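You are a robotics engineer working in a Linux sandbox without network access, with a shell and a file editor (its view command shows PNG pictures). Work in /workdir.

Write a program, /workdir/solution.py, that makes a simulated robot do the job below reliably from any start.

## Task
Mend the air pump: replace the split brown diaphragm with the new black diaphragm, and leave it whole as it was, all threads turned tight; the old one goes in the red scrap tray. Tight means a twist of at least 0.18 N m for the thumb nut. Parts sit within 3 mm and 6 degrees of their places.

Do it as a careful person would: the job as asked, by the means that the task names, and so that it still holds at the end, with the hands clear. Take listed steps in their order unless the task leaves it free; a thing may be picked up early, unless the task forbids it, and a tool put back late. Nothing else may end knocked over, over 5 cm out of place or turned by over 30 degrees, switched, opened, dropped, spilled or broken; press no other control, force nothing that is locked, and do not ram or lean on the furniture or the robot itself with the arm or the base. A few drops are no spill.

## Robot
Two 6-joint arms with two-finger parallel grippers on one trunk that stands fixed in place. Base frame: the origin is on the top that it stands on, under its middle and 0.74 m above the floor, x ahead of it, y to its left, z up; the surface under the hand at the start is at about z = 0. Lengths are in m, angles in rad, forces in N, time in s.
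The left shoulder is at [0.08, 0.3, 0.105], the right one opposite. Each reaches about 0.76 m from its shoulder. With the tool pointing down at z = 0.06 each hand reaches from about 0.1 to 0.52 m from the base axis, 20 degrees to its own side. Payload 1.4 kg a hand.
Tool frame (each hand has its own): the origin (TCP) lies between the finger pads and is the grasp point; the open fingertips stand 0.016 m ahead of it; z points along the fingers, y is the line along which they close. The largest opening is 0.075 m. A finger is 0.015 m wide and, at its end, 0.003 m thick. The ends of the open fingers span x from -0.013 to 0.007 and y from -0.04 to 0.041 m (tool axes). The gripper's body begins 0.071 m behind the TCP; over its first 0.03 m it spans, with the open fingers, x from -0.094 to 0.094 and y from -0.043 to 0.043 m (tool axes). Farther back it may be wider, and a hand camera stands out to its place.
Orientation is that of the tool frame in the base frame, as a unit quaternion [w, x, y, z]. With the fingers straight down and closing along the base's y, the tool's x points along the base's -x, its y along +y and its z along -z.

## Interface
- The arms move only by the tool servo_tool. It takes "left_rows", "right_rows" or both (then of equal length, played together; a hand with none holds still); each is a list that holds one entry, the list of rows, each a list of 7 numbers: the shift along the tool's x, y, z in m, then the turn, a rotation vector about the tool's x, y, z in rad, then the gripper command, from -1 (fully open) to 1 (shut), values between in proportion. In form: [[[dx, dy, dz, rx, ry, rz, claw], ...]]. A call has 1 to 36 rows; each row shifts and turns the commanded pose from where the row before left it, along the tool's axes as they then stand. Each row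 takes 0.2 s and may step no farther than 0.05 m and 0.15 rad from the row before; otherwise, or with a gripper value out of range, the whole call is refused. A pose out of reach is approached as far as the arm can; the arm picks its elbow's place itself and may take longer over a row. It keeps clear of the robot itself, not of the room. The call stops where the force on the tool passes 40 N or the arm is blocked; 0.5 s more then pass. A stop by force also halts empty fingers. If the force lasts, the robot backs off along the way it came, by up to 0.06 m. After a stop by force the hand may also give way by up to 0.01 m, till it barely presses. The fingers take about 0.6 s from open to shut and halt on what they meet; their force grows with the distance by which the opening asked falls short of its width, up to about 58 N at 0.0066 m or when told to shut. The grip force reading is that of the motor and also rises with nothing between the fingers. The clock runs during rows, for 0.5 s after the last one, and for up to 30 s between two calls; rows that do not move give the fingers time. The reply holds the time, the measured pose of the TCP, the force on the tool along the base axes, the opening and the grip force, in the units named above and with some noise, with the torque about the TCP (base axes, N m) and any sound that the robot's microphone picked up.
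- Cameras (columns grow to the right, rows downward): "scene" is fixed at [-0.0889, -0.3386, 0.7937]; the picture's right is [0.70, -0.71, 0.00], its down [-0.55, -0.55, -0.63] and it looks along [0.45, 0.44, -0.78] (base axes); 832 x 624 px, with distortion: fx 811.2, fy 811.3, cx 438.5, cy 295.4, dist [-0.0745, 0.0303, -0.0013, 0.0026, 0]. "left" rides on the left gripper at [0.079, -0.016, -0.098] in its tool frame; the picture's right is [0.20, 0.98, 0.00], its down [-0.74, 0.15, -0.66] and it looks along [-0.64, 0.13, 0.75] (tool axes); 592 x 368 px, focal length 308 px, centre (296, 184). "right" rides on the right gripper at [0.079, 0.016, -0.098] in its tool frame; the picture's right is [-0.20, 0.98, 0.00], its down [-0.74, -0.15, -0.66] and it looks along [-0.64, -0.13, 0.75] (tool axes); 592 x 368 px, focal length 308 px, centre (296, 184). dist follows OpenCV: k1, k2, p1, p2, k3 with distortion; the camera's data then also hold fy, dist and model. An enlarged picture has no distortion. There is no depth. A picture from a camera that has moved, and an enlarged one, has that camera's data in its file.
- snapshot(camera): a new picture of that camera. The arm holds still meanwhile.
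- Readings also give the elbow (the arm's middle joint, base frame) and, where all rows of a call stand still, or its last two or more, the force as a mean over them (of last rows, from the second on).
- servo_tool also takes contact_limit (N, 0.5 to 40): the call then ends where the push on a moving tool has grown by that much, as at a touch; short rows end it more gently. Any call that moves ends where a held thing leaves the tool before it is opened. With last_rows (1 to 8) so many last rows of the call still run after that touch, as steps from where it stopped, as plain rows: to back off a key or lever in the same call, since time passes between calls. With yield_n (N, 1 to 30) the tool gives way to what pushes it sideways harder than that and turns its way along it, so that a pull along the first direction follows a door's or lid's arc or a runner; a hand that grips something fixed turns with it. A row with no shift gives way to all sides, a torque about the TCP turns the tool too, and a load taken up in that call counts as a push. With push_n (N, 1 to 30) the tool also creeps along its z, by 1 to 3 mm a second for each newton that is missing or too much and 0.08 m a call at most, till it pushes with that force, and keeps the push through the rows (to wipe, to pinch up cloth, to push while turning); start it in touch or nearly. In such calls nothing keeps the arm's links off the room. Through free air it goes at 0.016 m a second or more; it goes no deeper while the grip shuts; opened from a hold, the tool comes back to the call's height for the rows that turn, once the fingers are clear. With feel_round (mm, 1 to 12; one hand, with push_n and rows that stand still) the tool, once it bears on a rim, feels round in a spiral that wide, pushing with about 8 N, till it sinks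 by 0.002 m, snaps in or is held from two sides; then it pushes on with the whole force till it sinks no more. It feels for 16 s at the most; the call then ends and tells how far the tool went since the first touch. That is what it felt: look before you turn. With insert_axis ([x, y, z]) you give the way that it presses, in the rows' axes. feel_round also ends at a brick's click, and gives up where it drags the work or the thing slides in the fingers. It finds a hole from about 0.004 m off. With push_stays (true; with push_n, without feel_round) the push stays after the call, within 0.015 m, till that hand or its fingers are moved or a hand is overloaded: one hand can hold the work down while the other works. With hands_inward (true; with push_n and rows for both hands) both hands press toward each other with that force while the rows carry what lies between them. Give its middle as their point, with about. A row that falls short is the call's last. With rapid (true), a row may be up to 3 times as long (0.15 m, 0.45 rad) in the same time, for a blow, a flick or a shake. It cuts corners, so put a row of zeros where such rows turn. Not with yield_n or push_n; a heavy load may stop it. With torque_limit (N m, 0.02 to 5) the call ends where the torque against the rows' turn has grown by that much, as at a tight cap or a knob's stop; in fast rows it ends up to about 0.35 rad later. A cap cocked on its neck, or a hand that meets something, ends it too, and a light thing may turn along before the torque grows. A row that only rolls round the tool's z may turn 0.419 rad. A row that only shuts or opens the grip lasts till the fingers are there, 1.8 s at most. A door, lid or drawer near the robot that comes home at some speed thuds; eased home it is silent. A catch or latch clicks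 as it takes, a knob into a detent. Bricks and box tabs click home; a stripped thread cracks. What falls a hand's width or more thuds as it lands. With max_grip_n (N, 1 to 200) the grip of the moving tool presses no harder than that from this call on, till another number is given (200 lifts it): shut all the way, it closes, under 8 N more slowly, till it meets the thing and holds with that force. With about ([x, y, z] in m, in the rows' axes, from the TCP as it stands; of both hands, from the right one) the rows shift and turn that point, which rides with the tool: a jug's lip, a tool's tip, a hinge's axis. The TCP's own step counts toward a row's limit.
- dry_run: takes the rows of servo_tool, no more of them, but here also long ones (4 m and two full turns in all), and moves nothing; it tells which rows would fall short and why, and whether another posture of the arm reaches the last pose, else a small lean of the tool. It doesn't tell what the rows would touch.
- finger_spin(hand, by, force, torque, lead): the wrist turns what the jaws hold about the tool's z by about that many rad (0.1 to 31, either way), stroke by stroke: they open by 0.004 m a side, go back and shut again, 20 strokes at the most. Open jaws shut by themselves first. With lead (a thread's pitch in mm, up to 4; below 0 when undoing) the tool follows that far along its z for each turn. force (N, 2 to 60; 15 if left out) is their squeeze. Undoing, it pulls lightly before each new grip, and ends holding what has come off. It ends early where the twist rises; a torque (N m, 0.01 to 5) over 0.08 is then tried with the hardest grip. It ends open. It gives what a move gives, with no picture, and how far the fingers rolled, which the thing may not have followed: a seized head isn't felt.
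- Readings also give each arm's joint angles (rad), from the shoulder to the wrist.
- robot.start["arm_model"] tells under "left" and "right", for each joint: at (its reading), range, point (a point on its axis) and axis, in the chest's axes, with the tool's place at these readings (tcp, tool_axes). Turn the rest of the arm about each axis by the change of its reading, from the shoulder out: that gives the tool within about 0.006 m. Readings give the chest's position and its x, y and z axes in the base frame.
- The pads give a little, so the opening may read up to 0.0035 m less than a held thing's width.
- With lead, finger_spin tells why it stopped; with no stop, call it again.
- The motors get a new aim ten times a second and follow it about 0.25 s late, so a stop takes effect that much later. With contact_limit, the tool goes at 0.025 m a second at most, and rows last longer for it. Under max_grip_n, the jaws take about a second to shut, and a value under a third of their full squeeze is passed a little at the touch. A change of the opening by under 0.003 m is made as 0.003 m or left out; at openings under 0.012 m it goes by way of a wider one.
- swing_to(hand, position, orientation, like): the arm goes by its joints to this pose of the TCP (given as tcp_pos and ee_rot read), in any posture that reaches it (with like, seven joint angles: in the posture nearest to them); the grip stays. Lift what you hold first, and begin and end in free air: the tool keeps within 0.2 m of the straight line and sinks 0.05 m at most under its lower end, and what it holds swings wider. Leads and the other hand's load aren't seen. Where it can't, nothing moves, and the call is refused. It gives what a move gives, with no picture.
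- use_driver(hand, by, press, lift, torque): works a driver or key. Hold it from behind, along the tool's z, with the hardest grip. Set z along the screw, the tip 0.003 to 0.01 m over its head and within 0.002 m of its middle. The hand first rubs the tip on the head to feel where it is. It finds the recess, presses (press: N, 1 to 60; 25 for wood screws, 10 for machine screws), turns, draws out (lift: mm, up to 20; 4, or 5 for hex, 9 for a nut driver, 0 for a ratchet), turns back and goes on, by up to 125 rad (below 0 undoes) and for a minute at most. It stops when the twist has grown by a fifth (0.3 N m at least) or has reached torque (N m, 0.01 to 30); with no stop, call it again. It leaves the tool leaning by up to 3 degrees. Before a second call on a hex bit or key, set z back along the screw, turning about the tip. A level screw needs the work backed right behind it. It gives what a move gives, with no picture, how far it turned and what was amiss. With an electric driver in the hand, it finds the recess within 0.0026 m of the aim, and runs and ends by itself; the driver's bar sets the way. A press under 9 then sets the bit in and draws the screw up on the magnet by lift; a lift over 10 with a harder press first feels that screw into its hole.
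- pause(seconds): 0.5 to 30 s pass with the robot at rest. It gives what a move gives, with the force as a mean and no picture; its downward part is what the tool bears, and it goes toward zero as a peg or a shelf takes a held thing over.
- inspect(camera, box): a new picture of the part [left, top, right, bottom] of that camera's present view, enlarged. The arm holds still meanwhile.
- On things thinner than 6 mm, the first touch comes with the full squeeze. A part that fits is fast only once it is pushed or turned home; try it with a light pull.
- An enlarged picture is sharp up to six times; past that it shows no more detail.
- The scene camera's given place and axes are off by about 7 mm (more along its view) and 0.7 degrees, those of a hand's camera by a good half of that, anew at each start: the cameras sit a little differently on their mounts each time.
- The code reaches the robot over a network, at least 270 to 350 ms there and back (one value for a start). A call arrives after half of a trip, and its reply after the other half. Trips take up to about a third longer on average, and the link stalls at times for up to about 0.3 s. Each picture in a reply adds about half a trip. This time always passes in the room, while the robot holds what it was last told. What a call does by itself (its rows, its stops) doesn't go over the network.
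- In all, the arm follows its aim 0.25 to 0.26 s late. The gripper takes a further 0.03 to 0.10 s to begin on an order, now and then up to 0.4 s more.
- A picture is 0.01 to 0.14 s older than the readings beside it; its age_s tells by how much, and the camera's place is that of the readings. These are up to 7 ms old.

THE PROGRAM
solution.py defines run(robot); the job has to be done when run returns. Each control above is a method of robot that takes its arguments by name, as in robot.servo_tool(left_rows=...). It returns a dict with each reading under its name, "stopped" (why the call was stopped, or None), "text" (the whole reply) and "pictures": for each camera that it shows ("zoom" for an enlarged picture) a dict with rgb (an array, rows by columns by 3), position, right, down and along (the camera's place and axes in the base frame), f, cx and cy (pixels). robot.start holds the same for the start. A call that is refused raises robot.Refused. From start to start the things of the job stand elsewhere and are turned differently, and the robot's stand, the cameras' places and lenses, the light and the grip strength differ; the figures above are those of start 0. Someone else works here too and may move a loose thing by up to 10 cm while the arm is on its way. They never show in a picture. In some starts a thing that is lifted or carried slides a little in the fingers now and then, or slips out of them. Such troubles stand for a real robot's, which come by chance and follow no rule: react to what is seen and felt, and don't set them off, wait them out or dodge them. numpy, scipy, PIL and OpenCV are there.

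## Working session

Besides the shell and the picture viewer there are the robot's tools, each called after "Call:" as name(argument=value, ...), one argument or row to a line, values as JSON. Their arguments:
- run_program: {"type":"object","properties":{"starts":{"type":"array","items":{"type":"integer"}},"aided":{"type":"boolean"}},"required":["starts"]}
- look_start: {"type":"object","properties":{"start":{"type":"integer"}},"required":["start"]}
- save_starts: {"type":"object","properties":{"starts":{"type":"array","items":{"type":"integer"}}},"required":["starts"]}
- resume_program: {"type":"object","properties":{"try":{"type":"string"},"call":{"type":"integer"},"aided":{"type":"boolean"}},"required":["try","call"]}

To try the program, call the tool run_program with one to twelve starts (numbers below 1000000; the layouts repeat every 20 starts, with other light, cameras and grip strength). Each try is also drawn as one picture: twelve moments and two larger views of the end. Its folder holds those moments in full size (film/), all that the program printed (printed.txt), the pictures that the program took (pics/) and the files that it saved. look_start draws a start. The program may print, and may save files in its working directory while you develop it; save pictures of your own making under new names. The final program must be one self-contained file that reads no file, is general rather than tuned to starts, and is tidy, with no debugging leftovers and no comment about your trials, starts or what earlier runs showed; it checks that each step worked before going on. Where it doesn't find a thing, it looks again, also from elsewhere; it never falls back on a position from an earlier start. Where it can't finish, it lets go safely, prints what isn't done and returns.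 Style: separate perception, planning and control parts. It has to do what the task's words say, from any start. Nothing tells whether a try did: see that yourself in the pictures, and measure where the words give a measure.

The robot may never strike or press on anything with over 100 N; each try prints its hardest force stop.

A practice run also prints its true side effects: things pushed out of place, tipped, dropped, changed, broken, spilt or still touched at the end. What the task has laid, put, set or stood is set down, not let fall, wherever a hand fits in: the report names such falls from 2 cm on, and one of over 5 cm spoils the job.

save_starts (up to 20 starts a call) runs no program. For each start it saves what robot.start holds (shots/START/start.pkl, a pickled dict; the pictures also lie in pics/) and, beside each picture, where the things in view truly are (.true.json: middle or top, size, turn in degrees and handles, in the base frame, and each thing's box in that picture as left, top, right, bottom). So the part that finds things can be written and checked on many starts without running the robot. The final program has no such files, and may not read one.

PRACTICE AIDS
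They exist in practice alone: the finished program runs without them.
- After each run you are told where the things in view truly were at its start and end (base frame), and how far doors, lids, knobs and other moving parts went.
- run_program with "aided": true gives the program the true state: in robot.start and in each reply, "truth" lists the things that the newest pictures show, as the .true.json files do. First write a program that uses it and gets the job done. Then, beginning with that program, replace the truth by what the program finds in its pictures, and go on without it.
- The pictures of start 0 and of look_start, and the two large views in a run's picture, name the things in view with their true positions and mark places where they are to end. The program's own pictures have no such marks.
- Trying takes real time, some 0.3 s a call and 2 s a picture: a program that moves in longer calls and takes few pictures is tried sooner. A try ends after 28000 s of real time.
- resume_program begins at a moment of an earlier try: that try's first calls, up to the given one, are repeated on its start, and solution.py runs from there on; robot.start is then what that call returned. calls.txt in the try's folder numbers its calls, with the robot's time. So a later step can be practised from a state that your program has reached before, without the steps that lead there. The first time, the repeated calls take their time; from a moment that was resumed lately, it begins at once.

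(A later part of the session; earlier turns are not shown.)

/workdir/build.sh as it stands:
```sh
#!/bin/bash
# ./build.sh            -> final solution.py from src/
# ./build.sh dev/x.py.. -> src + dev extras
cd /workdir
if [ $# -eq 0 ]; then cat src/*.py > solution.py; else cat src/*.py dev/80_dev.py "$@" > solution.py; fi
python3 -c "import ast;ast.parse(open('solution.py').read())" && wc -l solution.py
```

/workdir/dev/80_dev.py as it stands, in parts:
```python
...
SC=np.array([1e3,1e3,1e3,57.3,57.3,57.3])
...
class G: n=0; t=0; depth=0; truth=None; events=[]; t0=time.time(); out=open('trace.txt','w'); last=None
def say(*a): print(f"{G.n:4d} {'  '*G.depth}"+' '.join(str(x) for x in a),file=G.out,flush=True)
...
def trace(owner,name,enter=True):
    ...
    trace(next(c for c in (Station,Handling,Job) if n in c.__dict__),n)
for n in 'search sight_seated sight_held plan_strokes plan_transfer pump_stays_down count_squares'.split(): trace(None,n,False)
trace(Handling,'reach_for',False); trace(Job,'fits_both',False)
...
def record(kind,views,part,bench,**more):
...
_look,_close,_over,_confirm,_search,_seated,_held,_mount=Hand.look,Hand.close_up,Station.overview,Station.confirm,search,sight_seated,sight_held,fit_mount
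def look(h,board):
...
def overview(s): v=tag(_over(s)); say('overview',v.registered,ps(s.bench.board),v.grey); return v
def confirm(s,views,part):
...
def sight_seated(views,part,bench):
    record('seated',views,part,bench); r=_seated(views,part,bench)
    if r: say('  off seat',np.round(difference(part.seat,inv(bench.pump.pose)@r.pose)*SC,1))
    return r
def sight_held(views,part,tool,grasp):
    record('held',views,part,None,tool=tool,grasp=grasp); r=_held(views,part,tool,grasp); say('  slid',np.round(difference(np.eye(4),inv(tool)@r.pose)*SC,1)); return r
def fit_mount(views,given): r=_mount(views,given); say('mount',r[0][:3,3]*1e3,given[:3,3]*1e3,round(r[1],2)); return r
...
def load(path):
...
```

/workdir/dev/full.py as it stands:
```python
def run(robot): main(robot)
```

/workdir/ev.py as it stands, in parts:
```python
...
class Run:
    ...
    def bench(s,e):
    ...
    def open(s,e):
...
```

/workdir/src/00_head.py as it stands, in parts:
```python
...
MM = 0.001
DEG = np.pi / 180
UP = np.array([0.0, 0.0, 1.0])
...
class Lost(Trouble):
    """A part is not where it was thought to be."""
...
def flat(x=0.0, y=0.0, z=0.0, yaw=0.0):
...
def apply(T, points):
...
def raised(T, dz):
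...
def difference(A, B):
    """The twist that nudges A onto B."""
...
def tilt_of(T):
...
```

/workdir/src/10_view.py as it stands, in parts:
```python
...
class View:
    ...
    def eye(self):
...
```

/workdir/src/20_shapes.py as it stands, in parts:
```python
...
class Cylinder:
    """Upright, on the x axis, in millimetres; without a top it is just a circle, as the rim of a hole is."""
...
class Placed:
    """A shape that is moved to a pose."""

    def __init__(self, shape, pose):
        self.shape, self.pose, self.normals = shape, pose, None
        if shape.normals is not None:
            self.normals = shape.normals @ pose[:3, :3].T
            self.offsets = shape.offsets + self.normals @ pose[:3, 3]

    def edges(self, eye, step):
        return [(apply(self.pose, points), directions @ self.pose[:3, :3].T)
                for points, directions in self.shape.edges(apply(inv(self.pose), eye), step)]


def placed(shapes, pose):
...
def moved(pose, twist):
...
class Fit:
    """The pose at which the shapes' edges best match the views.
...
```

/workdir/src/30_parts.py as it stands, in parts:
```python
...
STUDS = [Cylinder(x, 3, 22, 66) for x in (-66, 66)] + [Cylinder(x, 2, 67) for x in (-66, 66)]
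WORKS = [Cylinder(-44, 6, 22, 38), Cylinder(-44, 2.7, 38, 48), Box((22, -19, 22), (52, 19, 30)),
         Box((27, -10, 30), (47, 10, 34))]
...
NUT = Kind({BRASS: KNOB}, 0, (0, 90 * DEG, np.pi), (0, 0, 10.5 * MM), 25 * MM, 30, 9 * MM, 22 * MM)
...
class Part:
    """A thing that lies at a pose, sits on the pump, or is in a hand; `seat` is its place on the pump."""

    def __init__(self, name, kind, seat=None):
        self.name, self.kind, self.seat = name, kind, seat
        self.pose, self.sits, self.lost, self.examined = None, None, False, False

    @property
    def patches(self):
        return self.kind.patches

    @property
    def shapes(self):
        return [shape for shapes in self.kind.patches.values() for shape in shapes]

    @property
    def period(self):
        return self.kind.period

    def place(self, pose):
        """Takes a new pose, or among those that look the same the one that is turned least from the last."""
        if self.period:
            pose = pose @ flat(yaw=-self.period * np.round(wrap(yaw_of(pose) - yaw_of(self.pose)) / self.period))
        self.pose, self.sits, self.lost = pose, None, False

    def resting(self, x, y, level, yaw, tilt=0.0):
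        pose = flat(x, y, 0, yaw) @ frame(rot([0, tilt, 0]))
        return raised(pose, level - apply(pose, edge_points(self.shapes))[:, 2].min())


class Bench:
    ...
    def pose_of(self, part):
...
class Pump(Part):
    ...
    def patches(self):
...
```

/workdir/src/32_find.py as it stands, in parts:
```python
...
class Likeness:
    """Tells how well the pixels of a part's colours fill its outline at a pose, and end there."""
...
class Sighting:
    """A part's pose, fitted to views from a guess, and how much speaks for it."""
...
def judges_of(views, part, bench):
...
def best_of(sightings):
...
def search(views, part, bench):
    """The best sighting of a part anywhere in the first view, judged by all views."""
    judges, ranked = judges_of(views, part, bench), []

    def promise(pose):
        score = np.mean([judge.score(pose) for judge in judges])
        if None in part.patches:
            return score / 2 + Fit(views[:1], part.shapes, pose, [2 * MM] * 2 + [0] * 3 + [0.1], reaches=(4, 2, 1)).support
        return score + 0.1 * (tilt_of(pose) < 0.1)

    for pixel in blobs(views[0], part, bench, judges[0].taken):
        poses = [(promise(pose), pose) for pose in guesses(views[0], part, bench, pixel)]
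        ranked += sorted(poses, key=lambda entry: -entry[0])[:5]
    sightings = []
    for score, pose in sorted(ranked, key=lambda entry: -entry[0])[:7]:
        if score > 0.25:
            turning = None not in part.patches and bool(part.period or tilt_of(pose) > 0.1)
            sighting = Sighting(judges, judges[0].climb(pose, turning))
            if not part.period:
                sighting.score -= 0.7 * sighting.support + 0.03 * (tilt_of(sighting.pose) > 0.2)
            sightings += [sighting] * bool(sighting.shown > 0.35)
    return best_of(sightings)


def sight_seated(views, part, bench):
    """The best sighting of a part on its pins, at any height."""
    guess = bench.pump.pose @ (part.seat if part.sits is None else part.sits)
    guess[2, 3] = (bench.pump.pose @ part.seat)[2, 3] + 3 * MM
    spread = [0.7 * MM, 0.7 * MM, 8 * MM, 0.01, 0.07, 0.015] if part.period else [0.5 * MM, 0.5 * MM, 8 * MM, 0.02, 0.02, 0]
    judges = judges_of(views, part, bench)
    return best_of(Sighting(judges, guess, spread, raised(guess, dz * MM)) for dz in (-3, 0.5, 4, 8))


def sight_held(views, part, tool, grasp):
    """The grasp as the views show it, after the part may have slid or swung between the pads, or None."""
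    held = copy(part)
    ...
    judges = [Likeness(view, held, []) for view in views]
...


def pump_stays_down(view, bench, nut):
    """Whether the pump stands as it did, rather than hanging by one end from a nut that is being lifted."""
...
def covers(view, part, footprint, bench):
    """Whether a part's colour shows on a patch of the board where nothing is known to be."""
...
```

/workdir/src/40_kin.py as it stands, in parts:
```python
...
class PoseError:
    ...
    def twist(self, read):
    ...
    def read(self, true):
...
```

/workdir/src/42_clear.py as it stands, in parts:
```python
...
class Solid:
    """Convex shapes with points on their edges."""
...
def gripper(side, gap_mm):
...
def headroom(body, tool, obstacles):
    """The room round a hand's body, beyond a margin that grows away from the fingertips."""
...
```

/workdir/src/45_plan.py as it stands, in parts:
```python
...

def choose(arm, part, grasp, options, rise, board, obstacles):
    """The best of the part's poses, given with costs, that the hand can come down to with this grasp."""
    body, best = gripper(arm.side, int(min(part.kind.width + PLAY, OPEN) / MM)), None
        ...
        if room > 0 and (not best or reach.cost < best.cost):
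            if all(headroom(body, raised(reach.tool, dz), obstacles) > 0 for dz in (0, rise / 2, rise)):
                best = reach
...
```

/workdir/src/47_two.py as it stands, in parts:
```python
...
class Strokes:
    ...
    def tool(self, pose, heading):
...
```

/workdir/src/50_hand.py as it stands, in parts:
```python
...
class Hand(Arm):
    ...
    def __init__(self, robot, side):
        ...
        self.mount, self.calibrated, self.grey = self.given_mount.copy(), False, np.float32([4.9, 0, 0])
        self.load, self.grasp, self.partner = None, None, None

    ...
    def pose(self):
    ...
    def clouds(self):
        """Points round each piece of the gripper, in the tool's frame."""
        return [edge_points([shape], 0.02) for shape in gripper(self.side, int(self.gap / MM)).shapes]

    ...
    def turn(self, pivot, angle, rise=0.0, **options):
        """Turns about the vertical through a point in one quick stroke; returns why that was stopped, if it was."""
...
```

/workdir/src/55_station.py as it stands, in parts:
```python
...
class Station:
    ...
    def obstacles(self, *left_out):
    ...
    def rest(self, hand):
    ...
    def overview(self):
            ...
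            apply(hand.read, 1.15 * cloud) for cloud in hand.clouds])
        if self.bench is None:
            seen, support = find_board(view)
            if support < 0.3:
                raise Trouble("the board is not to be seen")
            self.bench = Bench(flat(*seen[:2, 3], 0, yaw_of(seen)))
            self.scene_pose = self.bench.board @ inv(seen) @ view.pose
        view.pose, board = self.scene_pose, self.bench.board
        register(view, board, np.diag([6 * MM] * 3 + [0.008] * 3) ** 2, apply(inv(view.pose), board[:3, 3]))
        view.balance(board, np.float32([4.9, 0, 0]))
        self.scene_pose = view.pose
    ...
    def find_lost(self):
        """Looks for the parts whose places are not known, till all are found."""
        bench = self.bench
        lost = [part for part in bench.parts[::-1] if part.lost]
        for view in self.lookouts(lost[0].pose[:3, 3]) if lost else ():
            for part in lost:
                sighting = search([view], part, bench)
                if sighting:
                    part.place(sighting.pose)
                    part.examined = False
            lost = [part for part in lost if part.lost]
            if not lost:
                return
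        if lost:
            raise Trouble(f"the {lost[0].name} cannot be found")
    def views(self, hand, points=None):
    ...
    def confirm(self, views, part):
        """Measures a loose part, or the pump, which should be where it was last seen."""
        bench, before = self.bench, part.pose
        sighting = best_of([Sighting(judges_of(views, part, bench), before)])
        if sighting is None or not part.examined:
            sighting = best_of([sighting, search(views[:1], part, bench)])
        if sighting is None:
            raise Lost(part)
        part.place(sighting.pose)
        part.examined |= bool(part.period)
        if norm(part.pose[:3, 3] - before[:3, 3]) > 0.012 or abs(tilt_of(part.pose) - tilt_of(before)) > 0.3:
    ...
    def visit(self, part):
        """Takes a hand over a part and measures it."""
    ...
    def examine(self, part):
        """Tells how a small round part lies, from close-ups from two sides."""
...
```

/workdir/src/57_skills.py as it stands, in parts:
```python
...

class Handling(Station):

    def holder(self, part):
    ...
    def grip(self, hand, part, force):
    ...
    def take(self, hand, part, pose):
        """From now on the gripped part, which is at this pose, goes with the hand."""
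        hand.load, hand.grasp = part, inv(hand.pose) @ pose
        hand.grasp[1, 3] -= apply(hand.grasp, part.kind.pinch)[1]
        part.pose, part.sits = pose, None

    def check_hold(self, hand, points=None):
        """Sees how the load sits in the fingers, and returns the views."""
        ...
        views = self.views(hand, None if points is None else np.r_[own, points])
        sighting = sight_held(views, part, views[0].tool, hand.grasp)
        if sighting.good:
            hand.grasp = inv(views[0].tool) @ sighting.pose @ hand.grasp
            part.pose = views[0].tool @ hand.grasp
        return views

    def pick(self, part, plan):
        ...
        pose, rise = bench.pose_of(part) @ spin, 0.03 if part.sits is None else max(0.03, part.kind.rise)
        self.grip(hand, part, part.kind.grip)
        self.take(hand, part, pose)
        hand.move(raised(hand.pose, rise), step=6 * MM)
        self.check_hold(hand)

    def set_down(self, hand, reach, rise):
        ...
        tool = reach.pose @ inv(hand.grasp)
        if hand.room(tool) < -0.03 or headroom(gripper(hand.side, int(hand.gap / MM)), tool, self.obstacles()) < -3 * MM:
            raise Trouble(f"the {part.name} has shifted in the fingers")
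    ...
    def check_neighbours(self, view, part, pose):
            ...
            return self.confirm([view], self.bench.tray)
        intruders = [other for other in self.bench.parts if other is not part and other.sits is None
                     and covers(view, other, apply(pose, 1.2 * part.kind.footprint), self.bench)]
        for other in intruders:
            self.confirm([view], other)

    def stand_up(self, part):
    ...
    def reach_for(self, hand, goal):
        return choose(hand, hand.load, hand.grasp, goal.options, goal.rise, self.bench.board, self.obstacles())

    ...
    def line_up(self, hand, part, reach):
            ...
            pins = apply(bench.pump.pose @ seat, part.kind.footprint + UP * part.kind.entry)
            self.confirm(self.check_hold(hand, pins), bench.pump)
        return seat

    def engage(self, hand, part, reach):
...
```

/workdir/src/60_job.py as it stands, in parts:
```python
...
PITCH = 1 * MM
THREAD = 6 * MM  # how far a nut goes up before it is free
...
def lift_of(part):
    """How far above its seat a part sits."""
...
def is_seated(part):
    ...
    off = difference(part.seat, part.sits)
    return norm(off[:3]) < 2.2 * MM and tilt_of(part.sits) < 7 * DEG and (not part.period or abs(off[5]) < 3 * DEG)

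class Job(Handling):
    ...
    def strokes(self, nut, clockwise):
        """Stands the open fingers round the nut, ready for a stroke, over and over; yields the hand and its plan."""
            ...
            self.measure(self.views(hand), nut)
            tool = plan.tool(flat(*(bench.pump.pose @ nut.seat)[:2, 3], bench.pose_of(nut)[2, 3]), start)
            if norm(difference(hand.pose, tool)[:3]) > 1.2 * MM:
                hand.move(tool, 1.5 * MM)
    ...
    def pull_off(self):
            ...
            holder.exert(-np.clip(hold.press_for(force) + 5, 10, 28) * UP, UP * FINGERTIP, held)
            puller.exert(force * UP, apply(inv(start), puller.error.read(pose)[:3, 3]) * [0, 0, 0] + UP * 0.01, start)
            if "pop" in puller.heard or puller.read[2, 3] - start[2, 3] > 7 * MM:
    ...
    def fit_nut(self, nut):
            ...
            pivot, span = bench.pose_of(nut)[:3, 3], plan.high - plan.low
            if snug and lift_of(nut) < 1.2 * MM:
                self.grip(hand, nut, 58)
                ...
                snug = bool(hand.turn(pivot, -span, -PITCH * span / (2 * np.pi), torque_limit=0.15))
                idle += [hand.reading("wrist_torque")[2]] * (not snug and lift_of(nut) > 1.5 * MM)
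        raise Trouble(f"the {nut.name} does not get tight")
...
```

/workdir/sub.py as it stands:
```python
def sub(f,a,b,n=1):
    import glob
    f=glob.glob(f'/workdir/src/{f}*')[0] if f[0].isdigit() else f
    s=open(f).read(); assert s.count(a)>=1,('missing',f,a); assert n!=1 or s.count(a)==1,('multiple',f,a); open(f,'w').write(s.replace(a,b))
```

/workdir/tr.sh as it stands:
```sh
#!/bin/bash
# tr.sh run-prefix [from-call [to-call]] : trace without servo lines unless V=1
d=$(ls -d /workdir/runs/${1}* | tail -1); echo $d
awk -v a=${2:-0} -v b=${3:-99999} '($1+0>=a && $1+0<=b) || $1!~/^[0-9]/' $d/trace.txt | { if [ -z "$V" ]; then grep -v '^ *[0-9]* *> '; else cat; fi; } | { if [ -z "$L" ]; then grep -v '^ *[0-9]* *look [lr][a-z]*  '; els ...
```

View /workdir/v/a.png

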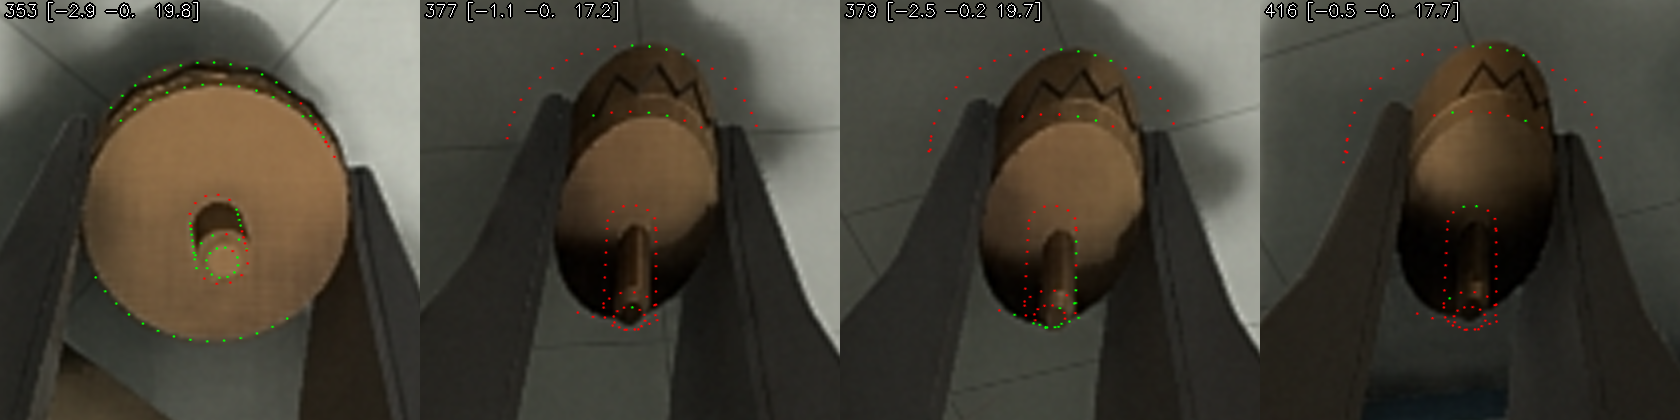

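```bash
cd /workdir && python3 - <<'E'
exec(open('sub.py').read())
sub('20','''    """A shape that is moved to a pose."""''','''    """A shape that is moved to a pose, and perhaps squashed with it."""''')
sub('20',"self.normals = shape.normals @ pose[:3, :3].T","self.normals = shape.normals @ inv(pose[:3, :3])")
s=open('src/32_find.py').read()
a=s.index('def sight_held'); b=s.index('def pump_stays_down')
s=s[:a]+'''def sight_held(views, part, tool, grasp, gap, slipped):
    """A sighting of a held part, whose pose is that of the tool moved by as much as the part has slid."""
    squash = np.diag([1, gap / part.kind.width if gap < 0.88 * part.kind.width else 1, 1, 1])
    held = copy(part)
    held.kind = replace(part.kind, patches={colour: placed(shapes, squash @ grasp) for colour, shapes in part.patches.items()})
    judges = [Likeness(view, held, []) for view in views]
    if not slipped:
        return Sighting(judges, tool, [0.5 * MM, 0.7 * MM, 2 * MM, 0.01, 0.02, 0.015])
    spread = [3 * MM, 0.7 * MM, 5 * MM, 0.01, 0.15, 0.015]
    slides = (0, 4, 0), (0, 8, 0), (-3, 2, 0), (3, 2, 0), (0, 0, 0.15), (0, 0, -0.15), (0, 2, 0.35), (0, 2, -0.35)
    starts = [Sighting(judges[:1], tool, spread, moved(tool, np.array([x * MM, 0, z * MM, 0, swing, 0])))
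              for x, z, swing in slides]
    return Sighting(judges, tool, spread, max(starts, key=lambda sighting: sighting.score).pose)


def sight_stud(views, nut, bench):
    """The nut's seat on the pump, from its stud, beside which the cover has some play."""
    seat = bench.pump.pose @ nut.seat
    fit = Fit(views, STUD, seat, [1 * MM] * 2 + [0] * 4, placed(nut.shapes, nut.pose), reaches=(8, 6, 4, 3, 2, 1.5, 1))
    return inv(bench.pump.pose) @ fit.pose if fit.support > 0.3 and fit.found > 10 else nut.seat


'''+s[b:]
open('src/32_find.py','w').write(s)
sub('30',"WORKS = [","STUD = [Cylinder(0, 3, 1, 8), Cylinder(0, 2, 9)]\nWORKS = [")
sub('32',"sightings += [sighting] * bool(sighting.shown > 0.35)","sightings += [sighting] * bool(sighting.shown > 0.35 and sighting.support > 0.4 and sighting.found > 14)")
sub('45','for dz in (0, rise / 2, rise)):','for dz in (slack, rise / 2, rise)):')
sub('45','''def choose(arm, part, grasp, options, rise, board, obstacles):
    """The best of the part's poses, given with costs, that the hand can come down to with this grasp."""''','''def choose(arm, part, grasp, options, rise, board, obstacles, slack=0.0):
    """The best of the part's poses, given with costs, that the hand can come down to with this grasp.

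    The hand may be stopped as much as `slack` above it.
    """''')
sub('57',"goal.options, goal.rise, self.bench.board, self.obstacles())","goal.options, goal.rise, self.bench.board, self.obstacles(), SLACK)")
sub('57',"class Handling(Station):\n","SLACK = 4 * MM  # how far above its place a part may be let go\n\n\nclass Handling(Station):\n")
sub('57','''        hand.grasp[1, 3] -= apply(hand.grasp, part.kind.pinch)[1]
''','''        hand.grasp[1, 3] -= apply(hand.grasp, part.kind.pinch)[1]
        hand.first_grasp = hand.grasp
''')
sub('50',"self.load, self.grasp, self.partner = None, None, None","self.load, self.grasp, self.first_grasp, self.partner = None, None, None, None")
sub('57','''        sighting = sight_held(views, part, views[0].tool, hand.grasp)
        if sighting.good:
            hand.grasp = inv(views[0].tool) @ sighting.pose @ hand.grasp
            part.pose = views[0].tool @ hand.grasp
        return views
''','''        tool = views[0].tool
        steady, slipped = (sight_held(views, part, tool, hand.first_grasp, hand.gap, slip) for slip in (False, True))
        if slipped.good and slipped.found > 1.25 * steady.found:
            hand.grasp = hand.first_grasp = inv(tool) @ slipped.pose @ hand.first_grasp
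        elif steady.good:
            hand.grasp = inv(tool) @ steady.pose @ hand.first_grasp
        part.pose = tool @ hand.grasp
        return views
''')
sub('57','''        self.grip(hand, part, part.kind.grip)
        self.take(hand, part, pose)
''','''        self.grip(hand, part, part.kind.grip)
        hand.look(bench.board)
        self.take(hand, part, pose)
''')
sub('57',"headroom(gripper(hand.side, int(hand.gap / MM)), tool, self.obstacles()) < -3 * MM:","headroom(hand.empty, raised(tool, SLACK), self.obstacles()) < -2 * MM:")
sub('50','''    @property
    def body(self):
        empty = gripper(self.side, int(self.gap / MM))
        return Solid(empty.shapes + placed(self.load.shapes, self.grasp)) if self.load else empty
''','''    @property
    def empty(self):
        return gripper(self.side, int(self.gap / MM))

    @property
    def body(self):
        return Solid(self.empty.shapes + placed(self.load.shapes, self.grasp)) if self.load else self.empty
''')
sub('50',"for shape in gripper(self.side, int(self.gap / MM)).shapes]","for shape in self.empty.shapes]")
sub('57','''        intruders = [other for other in self.bench.parts if other is not part and other.sits is None
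                     and covers(view, other, apply(pose, 1.2 * part.kind.footprint), self.bench)]
        for other in intruders:
            self.confirm([view], other)
''','''        patch = apply(pose, 1.2 * part.kind.footprint)
        for other in self.bench.parts:
            if other is not part and other.sits is None and covers(view, other, patch, self.bench):
                sighting = search([view], other, self.bench)
                if sighting and norm(sighting.pose[:3, 3] - pose[:3, 3]) < 0.1:
                    self.update(other, sighting)
''')
sub('55','''        bench, before = self.bench, part.pose
        sighting = best_of([Sighting(judges_of(views, part, bench), before)])
        if sighting is None or not part.examined:
            sighting = best_of([sighting, search(views[:1], part, bench)])
        if sighting is None:
            raise Lost(part)
        part.place(sighting.pose)
''','''        sighting = best_of([Sighting(judges_of(views, part, self.bench), part.pose)])
        if sighting is None or not part.examined:
            sighting = best_of([sighting, search(views[:1], part, self.bench)])
        if sighting is None:
            raise Lost(part)
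        self.update(part, sighting)

    def update(self, part, sighting):
        before = part.pose
        part.place(sighting.pose)
''')
sub('57','''            self.confirm(self.check_hold(hand, pins), bench.pump)
        return seat
''','''            views = self.check_hold(hand, pins)
            self.confirm(views, bench.pump)
            if part.kind is NUT:
                part.seat = sight_stud(views, part, bench)
                seat[:2, 3] = part.seat[:2, 3]
        return seat
''')
sub('60','''    return norm(off[:3]) < 2.2 * MM and tilt_of(part.sits) < 7 * DEG and (not part.period or abs(off[5]) < 3 * DEG)''',
'''    return np.abs(off[:3]).max() < 3 * MM and tilt_of(part.sits) < 10 * DEG and (not part.period or abs(off[5]) < 4 * DEG)''')
sub('60','''        if self.bench is None:
            self.overview()
        self.find_lost()
        self.visit(self.bench.pump)
''','''        if self.bench is None:
            self.overview()
        for hand in self.hands:
            self.rest(hand)
        self.find_lost()
        if not self.bench.new.examined:
            self.examine(self.bench.new)
        self.visit(self.bench.pump)
''')
sub('60','''            tool = plan.tool(flat(*(bench.pump.pose @ nut.seat)[:2, 3], bench.pose_of(nut)[2, 3]), start)
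''','''            tool = plan.tool(bench.pose_of(nut), start)
''')
sub('60','''        bench = self.bench
        for hand, plan in islice(self.strokes(nut, clockwise=False), 45):
            turned, span = self.undone.get(nut, 0.0), plan.high - plan.low
            pivot, seated = bench.pose_of(nut)[:3, 3], lift_of(nut) < 1 * MM
            self.grip(hand, nut, 58 if seated else nut.kind.grip)
            if seated and turned != span:
                self.twist(hand, pivot, np.arange(1, 5) * 8 * DEG)
                span -= 32 * DEG
            hand.turn(pivot, span, PITCH * span / (2 * np.pi))
            self.undone[nut] = turned + span
            if self.undone[nut] * PITCH / (2 * np.pi) > THREAD + 0.3 * MM and lift_of(nut) > THREAD - 1.5 * MM:
''','''        stiff = nut not in self.undone
        for hand, plan in islice(self.strokes(nut, clockwise=False), 45):
            pivot, span = self.bench.pose_of(nut)[:3, 3], plan.high - plan.low
            self.grip(hand, nut, 58 if stiff else nut.kind.grip)
            if stiff:
                self.twist(hand, pivot, np.arange(1, 6) * 8 * DEG)
                span -= 40 * DEG
            stiff = bool(hand.turn(pivot, span, PITCH * span / (2 * np.pi), torque_limit=0.2))
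            self.undone[nut] = self.undone.get(nut, 0.0) + PITCH * span / (2 * np.pi) * (not stiff)
            if self.undone[nut] > THREAD + 0.1 * MM and lift_of(nut) > THREAD - 2 * MM:
''')
sub('60',"if snug and lift_of(nut) < 1.2 * MM:","if snug and lift_of(nut) < 2.2 * MM:")
sub('60',"(not snug and lift_of(nut) > 1.5 * MM)","(not snug and lift_of(nut) > 2.2 * MM)")
sub('60',"apply(inv(start), puller.error.read(pose)[:3, 3]) * [0, 0, 0] + UP * 0.01","UP * 10 * MM")
sub('32','''    guess = bench.pump.pose @ (part.seat if part.sits is None else part.sits)
    guess[2, 3] = (bench.pump.pose @ part.seat)[2, 3] + 3 * MM
''','''    guess = raised(bench.pump.pose @ part.seat, 3 * MM)
''')
sub('dev/80_dev.py','''def sight_held(views,part,tool,grasp):
    record('held',views,part,None,tool=tool,grasp=grasp); r=_held(views,part,tool,grasp); say('  slid',np.round(difference(np.eye(4),inv(tool)@r.pose)*SC,1)); return r''',
'''def sight_held(views,part,tool,grasp,gap,slipped):
    if not slipped: record('held',views,part,None,tool=tool,grasp=grasp,gap=gap)
    r=_held(views,part,tool,grasp,gap,slipped); d=np.round(difference(np.eye(4),inv(tool)@r.pose)*SC,1)[[0,1,2,4]]; t=f"L{r.likeness:.2f} S{r.support:.2f} n{r.found:.0f}{'' if r.good else ' BAD'} {d}"
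    if slipped: say('held',part.name,f'gap{gap*1e3:.1f}',np.round(grasp[:3,3]*1e3,1),G.steady,'| slip',t)
    G.steady=t; return r
_stud=sight_stud
def sight_stud(views,nut,bench):
    record('stud',views,nut,bench); r=_stud(views,nut,bench); say('stud',r[:3,3]*1e3,'same' if r is nut.seat else ''); return r''')
sub('dev/80_dev.py',"search sight_seated sight_held plan","search plan")
sub('dev/80_dev.py',"""    if r: say('  off seat',np.round(difference(part.seat,inv(bench.pump.pose)@r.pose)*SC,1))
""","""    say('seated',part.name,*([f"L{r.likeness:.2f} S{r.support:.2f} n{r.found:.0f}",np.round(difference(part.seat,inv(bench.pump.pose)@r.pose)*SC,1)] if r else ['NONE']))
""")
E
./build.sh dev/full.py
```

```text
2426 solution.py
```

Call:
run_program(
  starts=[4,12,5,11,13,0],
  aided=true,
)

```text
start 4: the program ran to its end; ended at 979 s after 490 calls; force stops 0; side effects: none; picture: runs/039_start4/film.png
truly, at the start (base frame, m): air pump chassis middle [0.281, 0.032, 0.043], turned -105.0 degrees; air pump cover middle [0.281, 0.032, 0.049], turned -105.0 degrees; new black diaphragm middle [0.191, 0.235, 0.022], turned -74.0 degrees; thumb nut middle [0.298, 0.095, 0.075], turned -105.0 degrees; thumb nut middle [0.264, -0.032, 0.075], turned -105.0 degrees; scrap top [0.238, -0.127, 0.013], turned -93.0 degrees; grey project board middle [0.309, 0.085, 0.005], turned -93.0 degrees; red scrap tray middle [0.238, -0.127, 0.02], turned -93.0 degrees; air pump leaflet middle [0.583, 0.093, 0.133], turned -90.0 degrees; orange towel middle [0.389, 0.569, 0.022], its own corners [[0.479, 0.58, 0.003], [0.396, 0.669, 0.003], [0.305, 0.68, 0.022], [0.308, 0.441, 0.005]], 30% lying open; cream laundry basket middle [0.54, -0.635, 0.045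], turned 90.0 degrees; teal t-shirt middle [0.544, -0.658, 0.046], its own corners (two of the hem, then the upper outer ends) [[0.662, -0.655, 0.007], [0.533, -0.676, 0.005], [0.63, -0.528, 0.006], [0.622, -0.722, 0.005]], the middle of its top edge [0.428, -0.627, 0.007], 13% lying open
truly, at the end (base frame, m): air pump chassis middle [0.281, 0.031, 0.043], turned -105.0 degrees; magnet arm middle [0.283, 0.034, 0.052], turned -105.0 degrees; air pump cover middle [0.332, -0.019, 0.027], turned -101.0 degrees; new black diaphragm middle [0.284, 0.042, 0.044], turned 135.0 degrees; thumb nut middle [0.289, 0.206, 0.017], turned 6.0 degrees; thumb nut middle [0.348, 0.26, 0.017], turned 10.0 degrees; split brown diaphragm middle [0.236, -0.125, 0.026], turned -2.0 degrees; scrap top [0.236, -0.123, 0.013], turned -93.0 degrees; red scrap tray middle [0.236, -0.123, 0.02], turned -93.0 degrees; grey project board middle [0.309, 0.084, 0.005], turned -93.0 degrees; orange towel middle [0.389, 0.569, 0.022], its own corners [[0.479, 0.58, 0.003], [0.396, 0.669, 0.003], [0.305, 0.68, 0.022], [0.308, 0.441, 0.005]], 30% lying open; air pump leaflet middle [0.583, 0.093, 0.133], turned -90.0 degrees; folded teal t-shirt middle [0.129, -0.669, 0.029], turned -89.0 degrees; cream laundry basket middle [0.54, -0.635, 0.045], turned 90.0 degrees
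                                                                                                                                                                                                                                                                                                                                                                                                                                                                                                                                                                                                                                                                                                                                                                                                                                                                                                                                                                                                                                                                                                                                                                                                                                                                                                                                                                                                                                                                                                                                                                                                                                                                                                                                                                                                                                                                                                                                                                                                                                                                                                                                                                                                                                                                                                                                                                                                                                                                                                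                                                                                                  .

start 12: the program ran to its end; ended at 626 s after 336 calls; force stops 0; side effects: none; picture: runs/039_start12/film.png
truly, at the start (base frame, m): air pump chassis middle [0.357, -0.276, 0.043], turned -61.0 degrees; air pump cover middle [0.357, -0.276, 0.049], turned -61.0 degrees; thumb nut middle [0.325, -0.219, 0.075], turned -61.0 degrees; thumb nut middle [0.389, -0.334, 0.075], turned -61.0 degrees; scrap top [0.291, -0.438, 0.013], turned -91.0 degrees; orange towel middle [0.439, 0.269, 0.022], its own corners [[0.529, 0.28, 0.003], [0.446, 0.369, 0.003], [0.355, 0.38, 0.022], [0.358, 0.141, 0.005]], 30% lying open; grey project board middle [0.354, -0.224, 0.005], turned -91.0 degrees; red scrap tray middle [0.291, -0.438, 0.02], turned -91.0 degrees; air pump leaflet middle [0.632, -0.148, 0.133], turned -86.0 degrees
truly, at the end (base frame, m): air pump chassis middle [0.357, -0.277, 0.043], turned -61.0 degrees; magnet arm middle [0.433, -0.435, 0.014], turned 89.0 degrees; air pump cover middle [0.408, -0.134, 0.027], turned -60.0 degrees; new black diaphragm middle [0.255, -0.049, 0.022], turned -4.0 degrees; thumb nut middle [0.301, -0.132, 0.017], turned -15.0 degrees; thumb nut middle [0.244, -0.193, 0.017], turned 48.0 degrees; split brown diaphragm middle [0.351, -0.266, 0.044], turned -61.0 degrees; scrap top [0.291, -0.438, 0.013], turned -91.0 degrees; grey project board middle [0.354, -0.224, 0.005], turned -91.0 degrees; red scrap tray middle [0.291, -0.438, 0.02], turned -91.0 degrees; orange towel middle [0.439, 0.269, 0.022], its own corners [[0.529, 0.28, 0.003], [0.446, 0.369, 0.003], [0.355, 0.38, 0.022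], [0.358, 0.141, 0.005]], 30% lying open; air pump leaflet middle [0.632, -0.148, 0.133], turned -86.0 degrees
                                                                                                                                                                                                                                                                                                                                                                                                                                                                                                                                                                                                                                                                                                                                                                                                                                                                                                                                                                                                                                                                                                                                                                                                                                                                                                                                                                                                                                                                                                                                                                                                                                                                                                                                                                                                                                                                                                                                                                                                                                                                                                                                                                                                                                                                                                                                                                                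                                                                                                                                                                                                                  .

start 5: the program ran to its end; ended at 64 s after 24 calls; force stops 0; side effects: none; picture: runs/039_start5/film.png
truly, at the start (base frame, m): air pump chassis middle [0.351, 0.107, 0.043], turned -33.0 degrees; air pump cover middle [0.351, 0.107, 0.049], turned -33.0 degrees; new black diaphragm middle [0.163, 0.25, 0.018], turned 80.0 degrees; thumb nut middle [0.295, 0.143, 0.075], turned -33.0 degrees; thumb nut middle [0.406, 0.071, 0.075], turned -33.0 degrees; scrap top [0.26, -0.115, 0.013], turned -90.0 degrees; grey project board middle [0.32, 0.1, 0.005], turned -90.0 degrees; red scrap tray middle [0.26, -0.115, 0.02], turned -90.0 degrees; air pump leaflet middle [0.584, 0.097, 0.133], turned -89.0 degrees; orange towel middle [0.389, 0.569, 0.022], its own corners [[0.479, 0.58, 0.003], [0.396, 0.669, 0.003], [0.305, 0.68, 0.022], [0.308, 0.441, 0.005]], 30% lying open; cream laundry basket middle [0.54, -0.635, 0.045], turned 90.0 degrees; teal t-shirt middle [0.544, -0.658, 0.046], its own corners (two of the hem, then the upper outer ends) [[0.662, -0.655, 0.007], [0.533, -0.676, 0.005], [0.63, -0.528, 0.006], [0.622, -0.722, 0.005]], the middle of its top edge [0.428, -0.627, 0.007], 13% lying open
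truly, at the end (base frame, m): air pump chassis middle [0.351, 0.107, 0.043], turned -33.0 degrees; air pump cover middle [0.351, 0.107, 0.049], turned -33.0 degrees; new black diaphragm middle [0.163, 0.25, 0.018], turned 80.0 degrees; thumb nut middle [0.295, 0.143, 0.075], turned -33.0 degrees; thumb nut middle [0.406, 0.071, 0.075], turned -33.0 degrees; scrap top [0.26, -0.115, 0.013], turned -90.0 degrees; red scrap tray middle [0.26, -0.115, 0.02], turned -90.0 degrees; grey project board middle [0.32, 0.1, 0.005], turned -90.0 degrees; orange towel middle [0.389, 0.569, 0.022], its own corners [[0.479, 0.58, 0.003], [0.396, 0.669, 0.003], [0.305, 0.68, 0.022], [0.308, 0.441, 0.005]], 30% lying open; air pump leaflet middle [0.584, 0.097, 0.133], turned -89.0 degrees; folded teal t-shirt middle [0.129, -0.669, 0.029], turned -89.0 degrees; folded teal t-shirt middle [0.146, -0.664, 0.009], turned -91.0 degrees; cream laundry basket middle [0.54, -0.635, 0.045], turned 90.0 degrees
                                                                                                                                                                                                                                                                                                                                                                                                                                                                                                                                                                                                                                                                                                                                                                                                                                                                                                                                                                                                                                                                                                                                                                                                                                                                                                                                                                                                                                                 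                                                                                                                                                                                                                                                                                                                                                                                                                                                                                                                                                                                                                                                                                                                                                                                                                                                                                                                                                                                                                                                                                                                                                 .

start 11: the program ran to its end; ended at 686 s after 357 calls; force stops 0; side effects: none; picture: runs/039_start11/film.png
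truly, at the start (base frame, m): air pump chassis middle [0.327, -0.166, 0.043], turned -62.0 degrees; air pump cover middle [0.327, -0.166, 0.049], turned -62.0 degrees; new black diaphragm middle [0.19, 0.05, 0.01], turned 97.0 degrees; thumb nut middle [0.296, -0.108, 0.075], turned -62.0 degrees; thumb nut middle [0.358, -0.224, 0.075], turned -62.0 degrees; scrap top [0.315, -0.331, 0.013], turned -89.0 degrees; orange towel middle [0.439, 0.369, 0.022], its own corners [[0.529, 0.38, 0.003], [0.446, 0.469, 0.003], [0.355, 0.48, 0.022], [0.358, 0.241, 0.005]], 30% lying open; red scrap tray middle [0.315, -0.331, 0.02], turned -89.0 degrees; grey project board middle [0.37, -0.115, 0.005], turned -89.0 degrees; air pump leaflet middle [0.642, -0.058, 0.133], turned -91.0 degrees
truly, at the end (base frame, m): air pump chassis middle [0.327, -0.167, 0.043], turned -61.0 degrees; magnet arm middle [0.455, -0.206, 0.014], turned 121.0 degrees; air pump cover middle [0.37, -0.024, 0.027], turned -58.0 degrees; new black diaphragm middle [0.19, 0.05, 0.01], turned 97.0 degrees; thumb nut middle [0.259, -0.028, 0.017], turned 36.0 degrees; thumb nut middle [0.43, -0.296, 0.017], turned -40.0 degrees; split brown diaphragm middle [0.323, -0.153, 0.048], turned -61.0 degrees; scrap top [0.315, -0.332, 0.013], turned -89.0 degrees; grey project board middle [0.37, -0.116, 0.005], turned -89.0 degrees; red scrap tray middle [0.315, -0.332, 0.02], turned -89.0 degrees; air pump leaflet middle [0.642, -0.058, 0.133], turned -91.0 degrees
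                                                                                                                                                                                                                                                                                                                                                                                                                                                                                                                                                                                                                                                                                                                                                                                                                                                                                                                                                                                                                                                                                                                                                                                                                                                                                                                                                                                                                                                                                                                                                                                                                                                                                                                                                                                                                                                                                                                                                                                                                                                                                                                                                                                                                                                                                                                                                                                                                                                                                                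                                                                                                  .

start 13: the program ran to its end; ended at 45 s after 20 calls; force stops 0; side effects: none; picture: runs/039_start13/film.png
truly, at the start (base frame, m): air pump chassis middle [0.232, 0.058, 0.043], turned -112.0 degrees; air pump cover middle [0.232, 0.058, 0.049], turned -112.0 degrees; new black diaphragm middle [0.144, 0.306, 0.01], turned -122.0 degrees; thumb nut middle [0.256, 0.119, 0.075], turned -112.0 degrees; thumb nut middle [0.207, -0.003, 0.075], turned -112.0 degrees; scrap top [0.239, -0.111, 0.013], turned -93.0 degrees; grey project board middle [0.31, 0.101, 0.005], turned -93.0 degrees; air pump leaflet middle [0.585, 0.1, 0.133], turned -90.0 degrees; red scrap tray middle [0.239, -0.111, 0.02], turned -93.0 degrees; orange towel middle [0.389, 0.569, 0.022], its own corners [[0.479, 0.58, 0.003], [0.396, 0.669, 0.003], [0.305, 0.68, 0.022], [0.308, 0.441, 0.005]], 30% lying open; cream laundry basket middle [0.54, -0.635, 0.045], turned 90.0 degrees; teal t-shirt middle [0.544, -0.658, 0.046], its own corners (two of the hem, then the upper outer ends) [[0.662, -0.655, 0.007], [0.533, -0.676, 0.005], [0.63, -0.528, 0.006], [0.622, -0.722, 0.005]], the middle of its top edge [0.428, -0.627, 0.007], 13% lying open
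truly, at the end (base frame, m): air pump chassis middle [0.232, 0.058, 0.043], turned -112.0 degrees; air pump cover middle [0.232, 0.058, 0.049], turned -112.0 degrees; new black diaphragm middle [0.144, 0.306, 0.01], turned -122.0 degrees; thumb nut middle [0.256, 0.119, 0.075], turned -112.0 degrees; thumb nut middle [0.207, -0.003, 0.075], turned -112.0 degrees; scrap top [0.239, -0.111, 0.013], turned -93.0 degrees; red scrap tray middle [0.239, -0.111, 0.02], turned -93.0 degrees; grey project board middle [0.31, 0.101, 0.005], turned -93.0 degrees; orange towel middle [0.389, 0.569, 0.022], its own corners [[0.479, 0.58, 0.003], [0.396, 0.669, 0.003], [0.305, 0.68, 0.022], [0.308, 0.441, 0.005]], 30% lying open; air pump leaflet middle [0.585, 0.1, 0.133], turned -90.0 degrees; cream laundry basket middle [0.54, -0.635, 0.045], turned 90.0 degrees
                                                                                                                                                                                                                                                                                                                                                                                                                                                                                                                                                                                                                                                                                                                                                                                                                                                                                                                                                                                                                                                                                                                                                                                                                                                                                                                                                                                                                                                                                                                                                                                          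                                                                                                                                                                                                                                                                                                                                                                                                                                                                                                                                                                                                                                                                                                                                                                                                                                                                                                                                                                                                        .

start 0: the program ran to its end; ended at 646 s after 357 calls; force stops 0; side effects: none; picture: runs/039_start0/film.png
truly, at the start (base frame, m): air pump chassis middle [0.308, 0.07, 0.043], turned -110.0 degrees; air pump cover middle [0.308, 0.07, 0.049], turned -110.0 degrees; new black diaphragm middle [0.266, 0.217, 0.022], turned -105.0 degrees; thumb nut middle [0.33, 0.132, 0.075], turned -110.0 degrees; thumb nut middle [0.285, 0.008, 0.075], turned -110.0 degrees; scrap top [0.29, -0.181, 0.013], turned -92.0 degrees; red scrap tray middle [0.29, -0.181, 0.02], turned -92.0 degrees; orange towel middle [0.439, 0.519, 0.022], its own corners [[0.529, 0.53, 0.003], [0.446, 0.619, 0.003], [0.355, 0.63, 0.022], [0.358, 0.391, 0.005]], 30% lying open; grey project board middle [0.358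, 0.032, 0.005], turned -92.0 degrees; air pump leaflet middle [0.638, 0.029, 0.133], turned -93.0 degrees; cream laundry basket middle [0.59, -0.685, 0.045], turned 90.0 degrees
truly, at the end (base frame, m): air pump chassis middle [0.307, 0.071, 0.043], turned -110.0 degrees; magnet arm middle [0.298, -0.087, 0.014], turned 178.0 degrees; air pump cover middle [0.445, 0.212, 0.027], turned -92.0 degrees; new black diaphragm middle [0.266, 0.217, 0.022], turned -105.0 degrees; thumb nut middle [0.337, 0.244, 0.017], turned -41.0 degrees; thumb nut middle [0.286, 0.304, 0.017], turned 73.0 degrees; split brown diaphragm middle [0.367, 0.301, 0.022], turned -122.0 degrees; scrap top [0.29, -0.181, 0.013], turned -92.0 degrees; red scrap tray middle [0.29, -0.181, 0.02], turned -92.0 degrees; orange towel middle [0.439, 0.519, 0.022], its own corners [[0.529, 0.53, 0.003], [0.446, 0.619, 0.003], [0.355, 0.63, 0.022], [0.358, 0.391, 0.005]], 30% lying open; grey project board middle [0.358, 0.032, 0.005], turned -92.0 degrees
                                                                                                                                                                                                                                                                                                                                                                                                                                                                                                                                                                                                                                                                                                                                                                                                                                                                                                                                                                                                                                                                                                                                                                                                                                                                                                                                                                                                            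                                                                                                                                                                                                                                                                                                                                                                                                                                                                                                                                                                                                                                                                                                                                                                                                                                                                                                                                                                                                                                                                                                                                                                                      .
```

```bash
cd /workdir; cat > st.sh <<'E'
#!/bin/bash
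# st.sh RUN : step/trouble summary of all starts in a run
for d in /workdir/runs/${1}*; do echo "## $(basename $d) $(grep '=== STEP' $d/trace.txt | awk '{printf "%s:%s ",$4,$1}')"; grep -E '!!!|CRASH|GAVE UP|=== END|Error|Refused' $d/trace.txt | sed 's/  */ /g; s/!!! Trouble: //' | uniq -f1 -c | sed 's/^ *1 / /; s/^ *\([0-9]*\)  / x\1 /' | cut -c1-${W:-130} | head -${N:-12}; done
E
./st.sh 039
```

```text
## 039_start0 0:31 1:137 2:243 3:265 4:297 
 x8 338 the left hand was held up (it fell short).
 x 347 GAVE UP the left hand was held up (it fell short)
 x 357 === END 4 real 650s cpu 41s
## 039_start11 0:62 1:172 2:279 3:302 4:323 
 x4 21 the new diaphragm has moved.
 x 351 the old diaphragm does not come off.
 x7 356 there is no clear way for the left hand.
 x 357 GAVE UP there is no clear way for the left hand
 x 357 CRASH Traceback (most recent call last):
 x job.finish(); say('=== END',k,f'real {time.time()-G.t0:.0f}s cpu {time.process_time():.0f}s')
## 039_start12 0:33 1:138 2:243 3:264 4:284 
 x8 301 there is no clear way for the left hand.
 x 336 GAVE UP there is no clear way for the left hand
 x 336 === END 4 real 622s cpu 62s
## 039_start13 
 x8 19 a place is out of the hand's sight.
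 x 20 CRASH Traceback (most recent call last):
## 039_start4 0:95 1:206 2:312 3:334 4:358 5:404 6:439 7:471 
 x 54 there is no clear way for the left hand.
 x 483 the right hand was held up (stopped in row 11 (right hand): the held thing left the tool; the commanded pose is now the mea
 x 486 the pump is not to be seen where it was.
 x 487 the cover has slipped out of the right hand.
 x5 490 no hand can move the cover.
 x 490 GAVE UP no hand can move the cover
 x 490 === END 7 real 898s cpu 68s
## 039_start5 
 x8 23 a place is out of the hand's sight.
 x 24 CRASH Traceback (most recent call last):
```

```bash
cd /workdir && W=150 ./tr.sh 039_start4 0 95 | grep -v -E 'confirm pump L0.[5-9]' | head -75
```

```text
/workdir/runs/039_start4
   1 overview True (306.0,84.3,0.0) y-93.6 t0.0 [5.09 0.02 -0.09]
   3 find_lost 
   4 overview True (306.0,84.3,0.0) y-93.6 t0.0 [5.08 0.02 -0.09]
   4 search pump -> L0.87 S0.72 n180 v1.00 (276.9,31.7,9.0) y74.5 t0.0 
   4 search scrap tray -> None 
   4 search new diaphragm -> L0.88 S0.59 n36 v1.00 (188.7,235.1,9.0) y0.0 t0.0 
   5 overview True (306.0,84.3,0.0) y-93.6 t0.0 [5.08 0.02 -0.09]
   5 search scrap tray -> None 
   5 calibrate left
  12 mount [78.23 -13.5 -92.69] [78.54 -15.98 -96.48] 0.89
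  13 count_squares (306.0,84.3,0.0) y-93.6 t0.0 -> True 
  15 search scrap tray -> None 
  17 search scrap tray -> None 
  19 search scrap tray -> None 
  21 search scrap tray -> None 
  23 search scrap tray -> None 
  25 search scrap tray -> None 
  27 search scrap tray -> None 
  29 search scrap tray -> None 
  31 search scrap tray -> None 
  33 search scrap tray -> None 
  35 search scrap tray -> None 
  38 search scrap tray -> None 
  39 calibrate right
  46 mount [81.13 18.6 -90.52] [79.98 16.11 -99.09] 0.87
  47 count_squares (306.0,84.3,0.0) y-93.6 t0.0 -> True 
  49 search scrap tray -> None 
  51 search scrap tray -> None 
  54 search scrap tray -> None 
  54 !!! Trouble: there is no clear way for the left hand.
  54 make_safe 
  54 find_lost 
  55 overview True (306.0,84.3,0.0) y-93.6 t0.0 [5.07 0.02 -0.09]
  55 search scrap tray -> None 
  57 overview True (306.0,84.3,0.0) y-93.6 t0.0 [5.08 0.02 -0.09]
  57 search scrap tray -> None 
  59 search scrap tray -> None 
  61 search scrap tray -> None 
  63 search scrap tray -> None 
  65 search scrap tray -> None 
  67 search scrap tray -> None 
  69 search scrap tray -> None 
  71 search scrap tray -> None 
  73 search scrap tray -> None 
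  75 search scrap tray -> None 
  77 search scrap tray -> None 
  79 search scrap tray -> None 
  82 search scrap tray -> None 
  85 search scrap tray -> L0.83 S0.46 n164 v0.88 (232.8,-127.7,9.0) y-2.4 t0.0 
  86 find_lost 
  86 examine new diaphragm
  88 search new diaphragm -> L0.90 S0.95 n42 v1.00 (193.5,245.2,27.7) y63.8 t136.4 
  92 search new diaphragm -> L0.71 S0.87 n41 v1.00 (185.1,226.3,27.9) y-90.5 t137.1 
  93 search new diaphragm -> L0.89 S0.54 n286 v1.00 (189.2,235.9,9.0) y0.0 t0.0 
  93 visit pump
  95 search pump -> L0.92 S0.88 n325 v0.93 (277.0,31.7,9.0) y74.3 t0.0 
  95 = -> left 
  95 === STEP 0 take off the thumb nut 1 real 194s cpu 22s
  95 unscrew thumb nut 1
  95 plan_strokes thumb nut 1 left -> strokes left c0.0 -141..59 lean0 
  95 approach left thumb nut 1 (294.9,95.2,86.5) y38.9 t180.0
```

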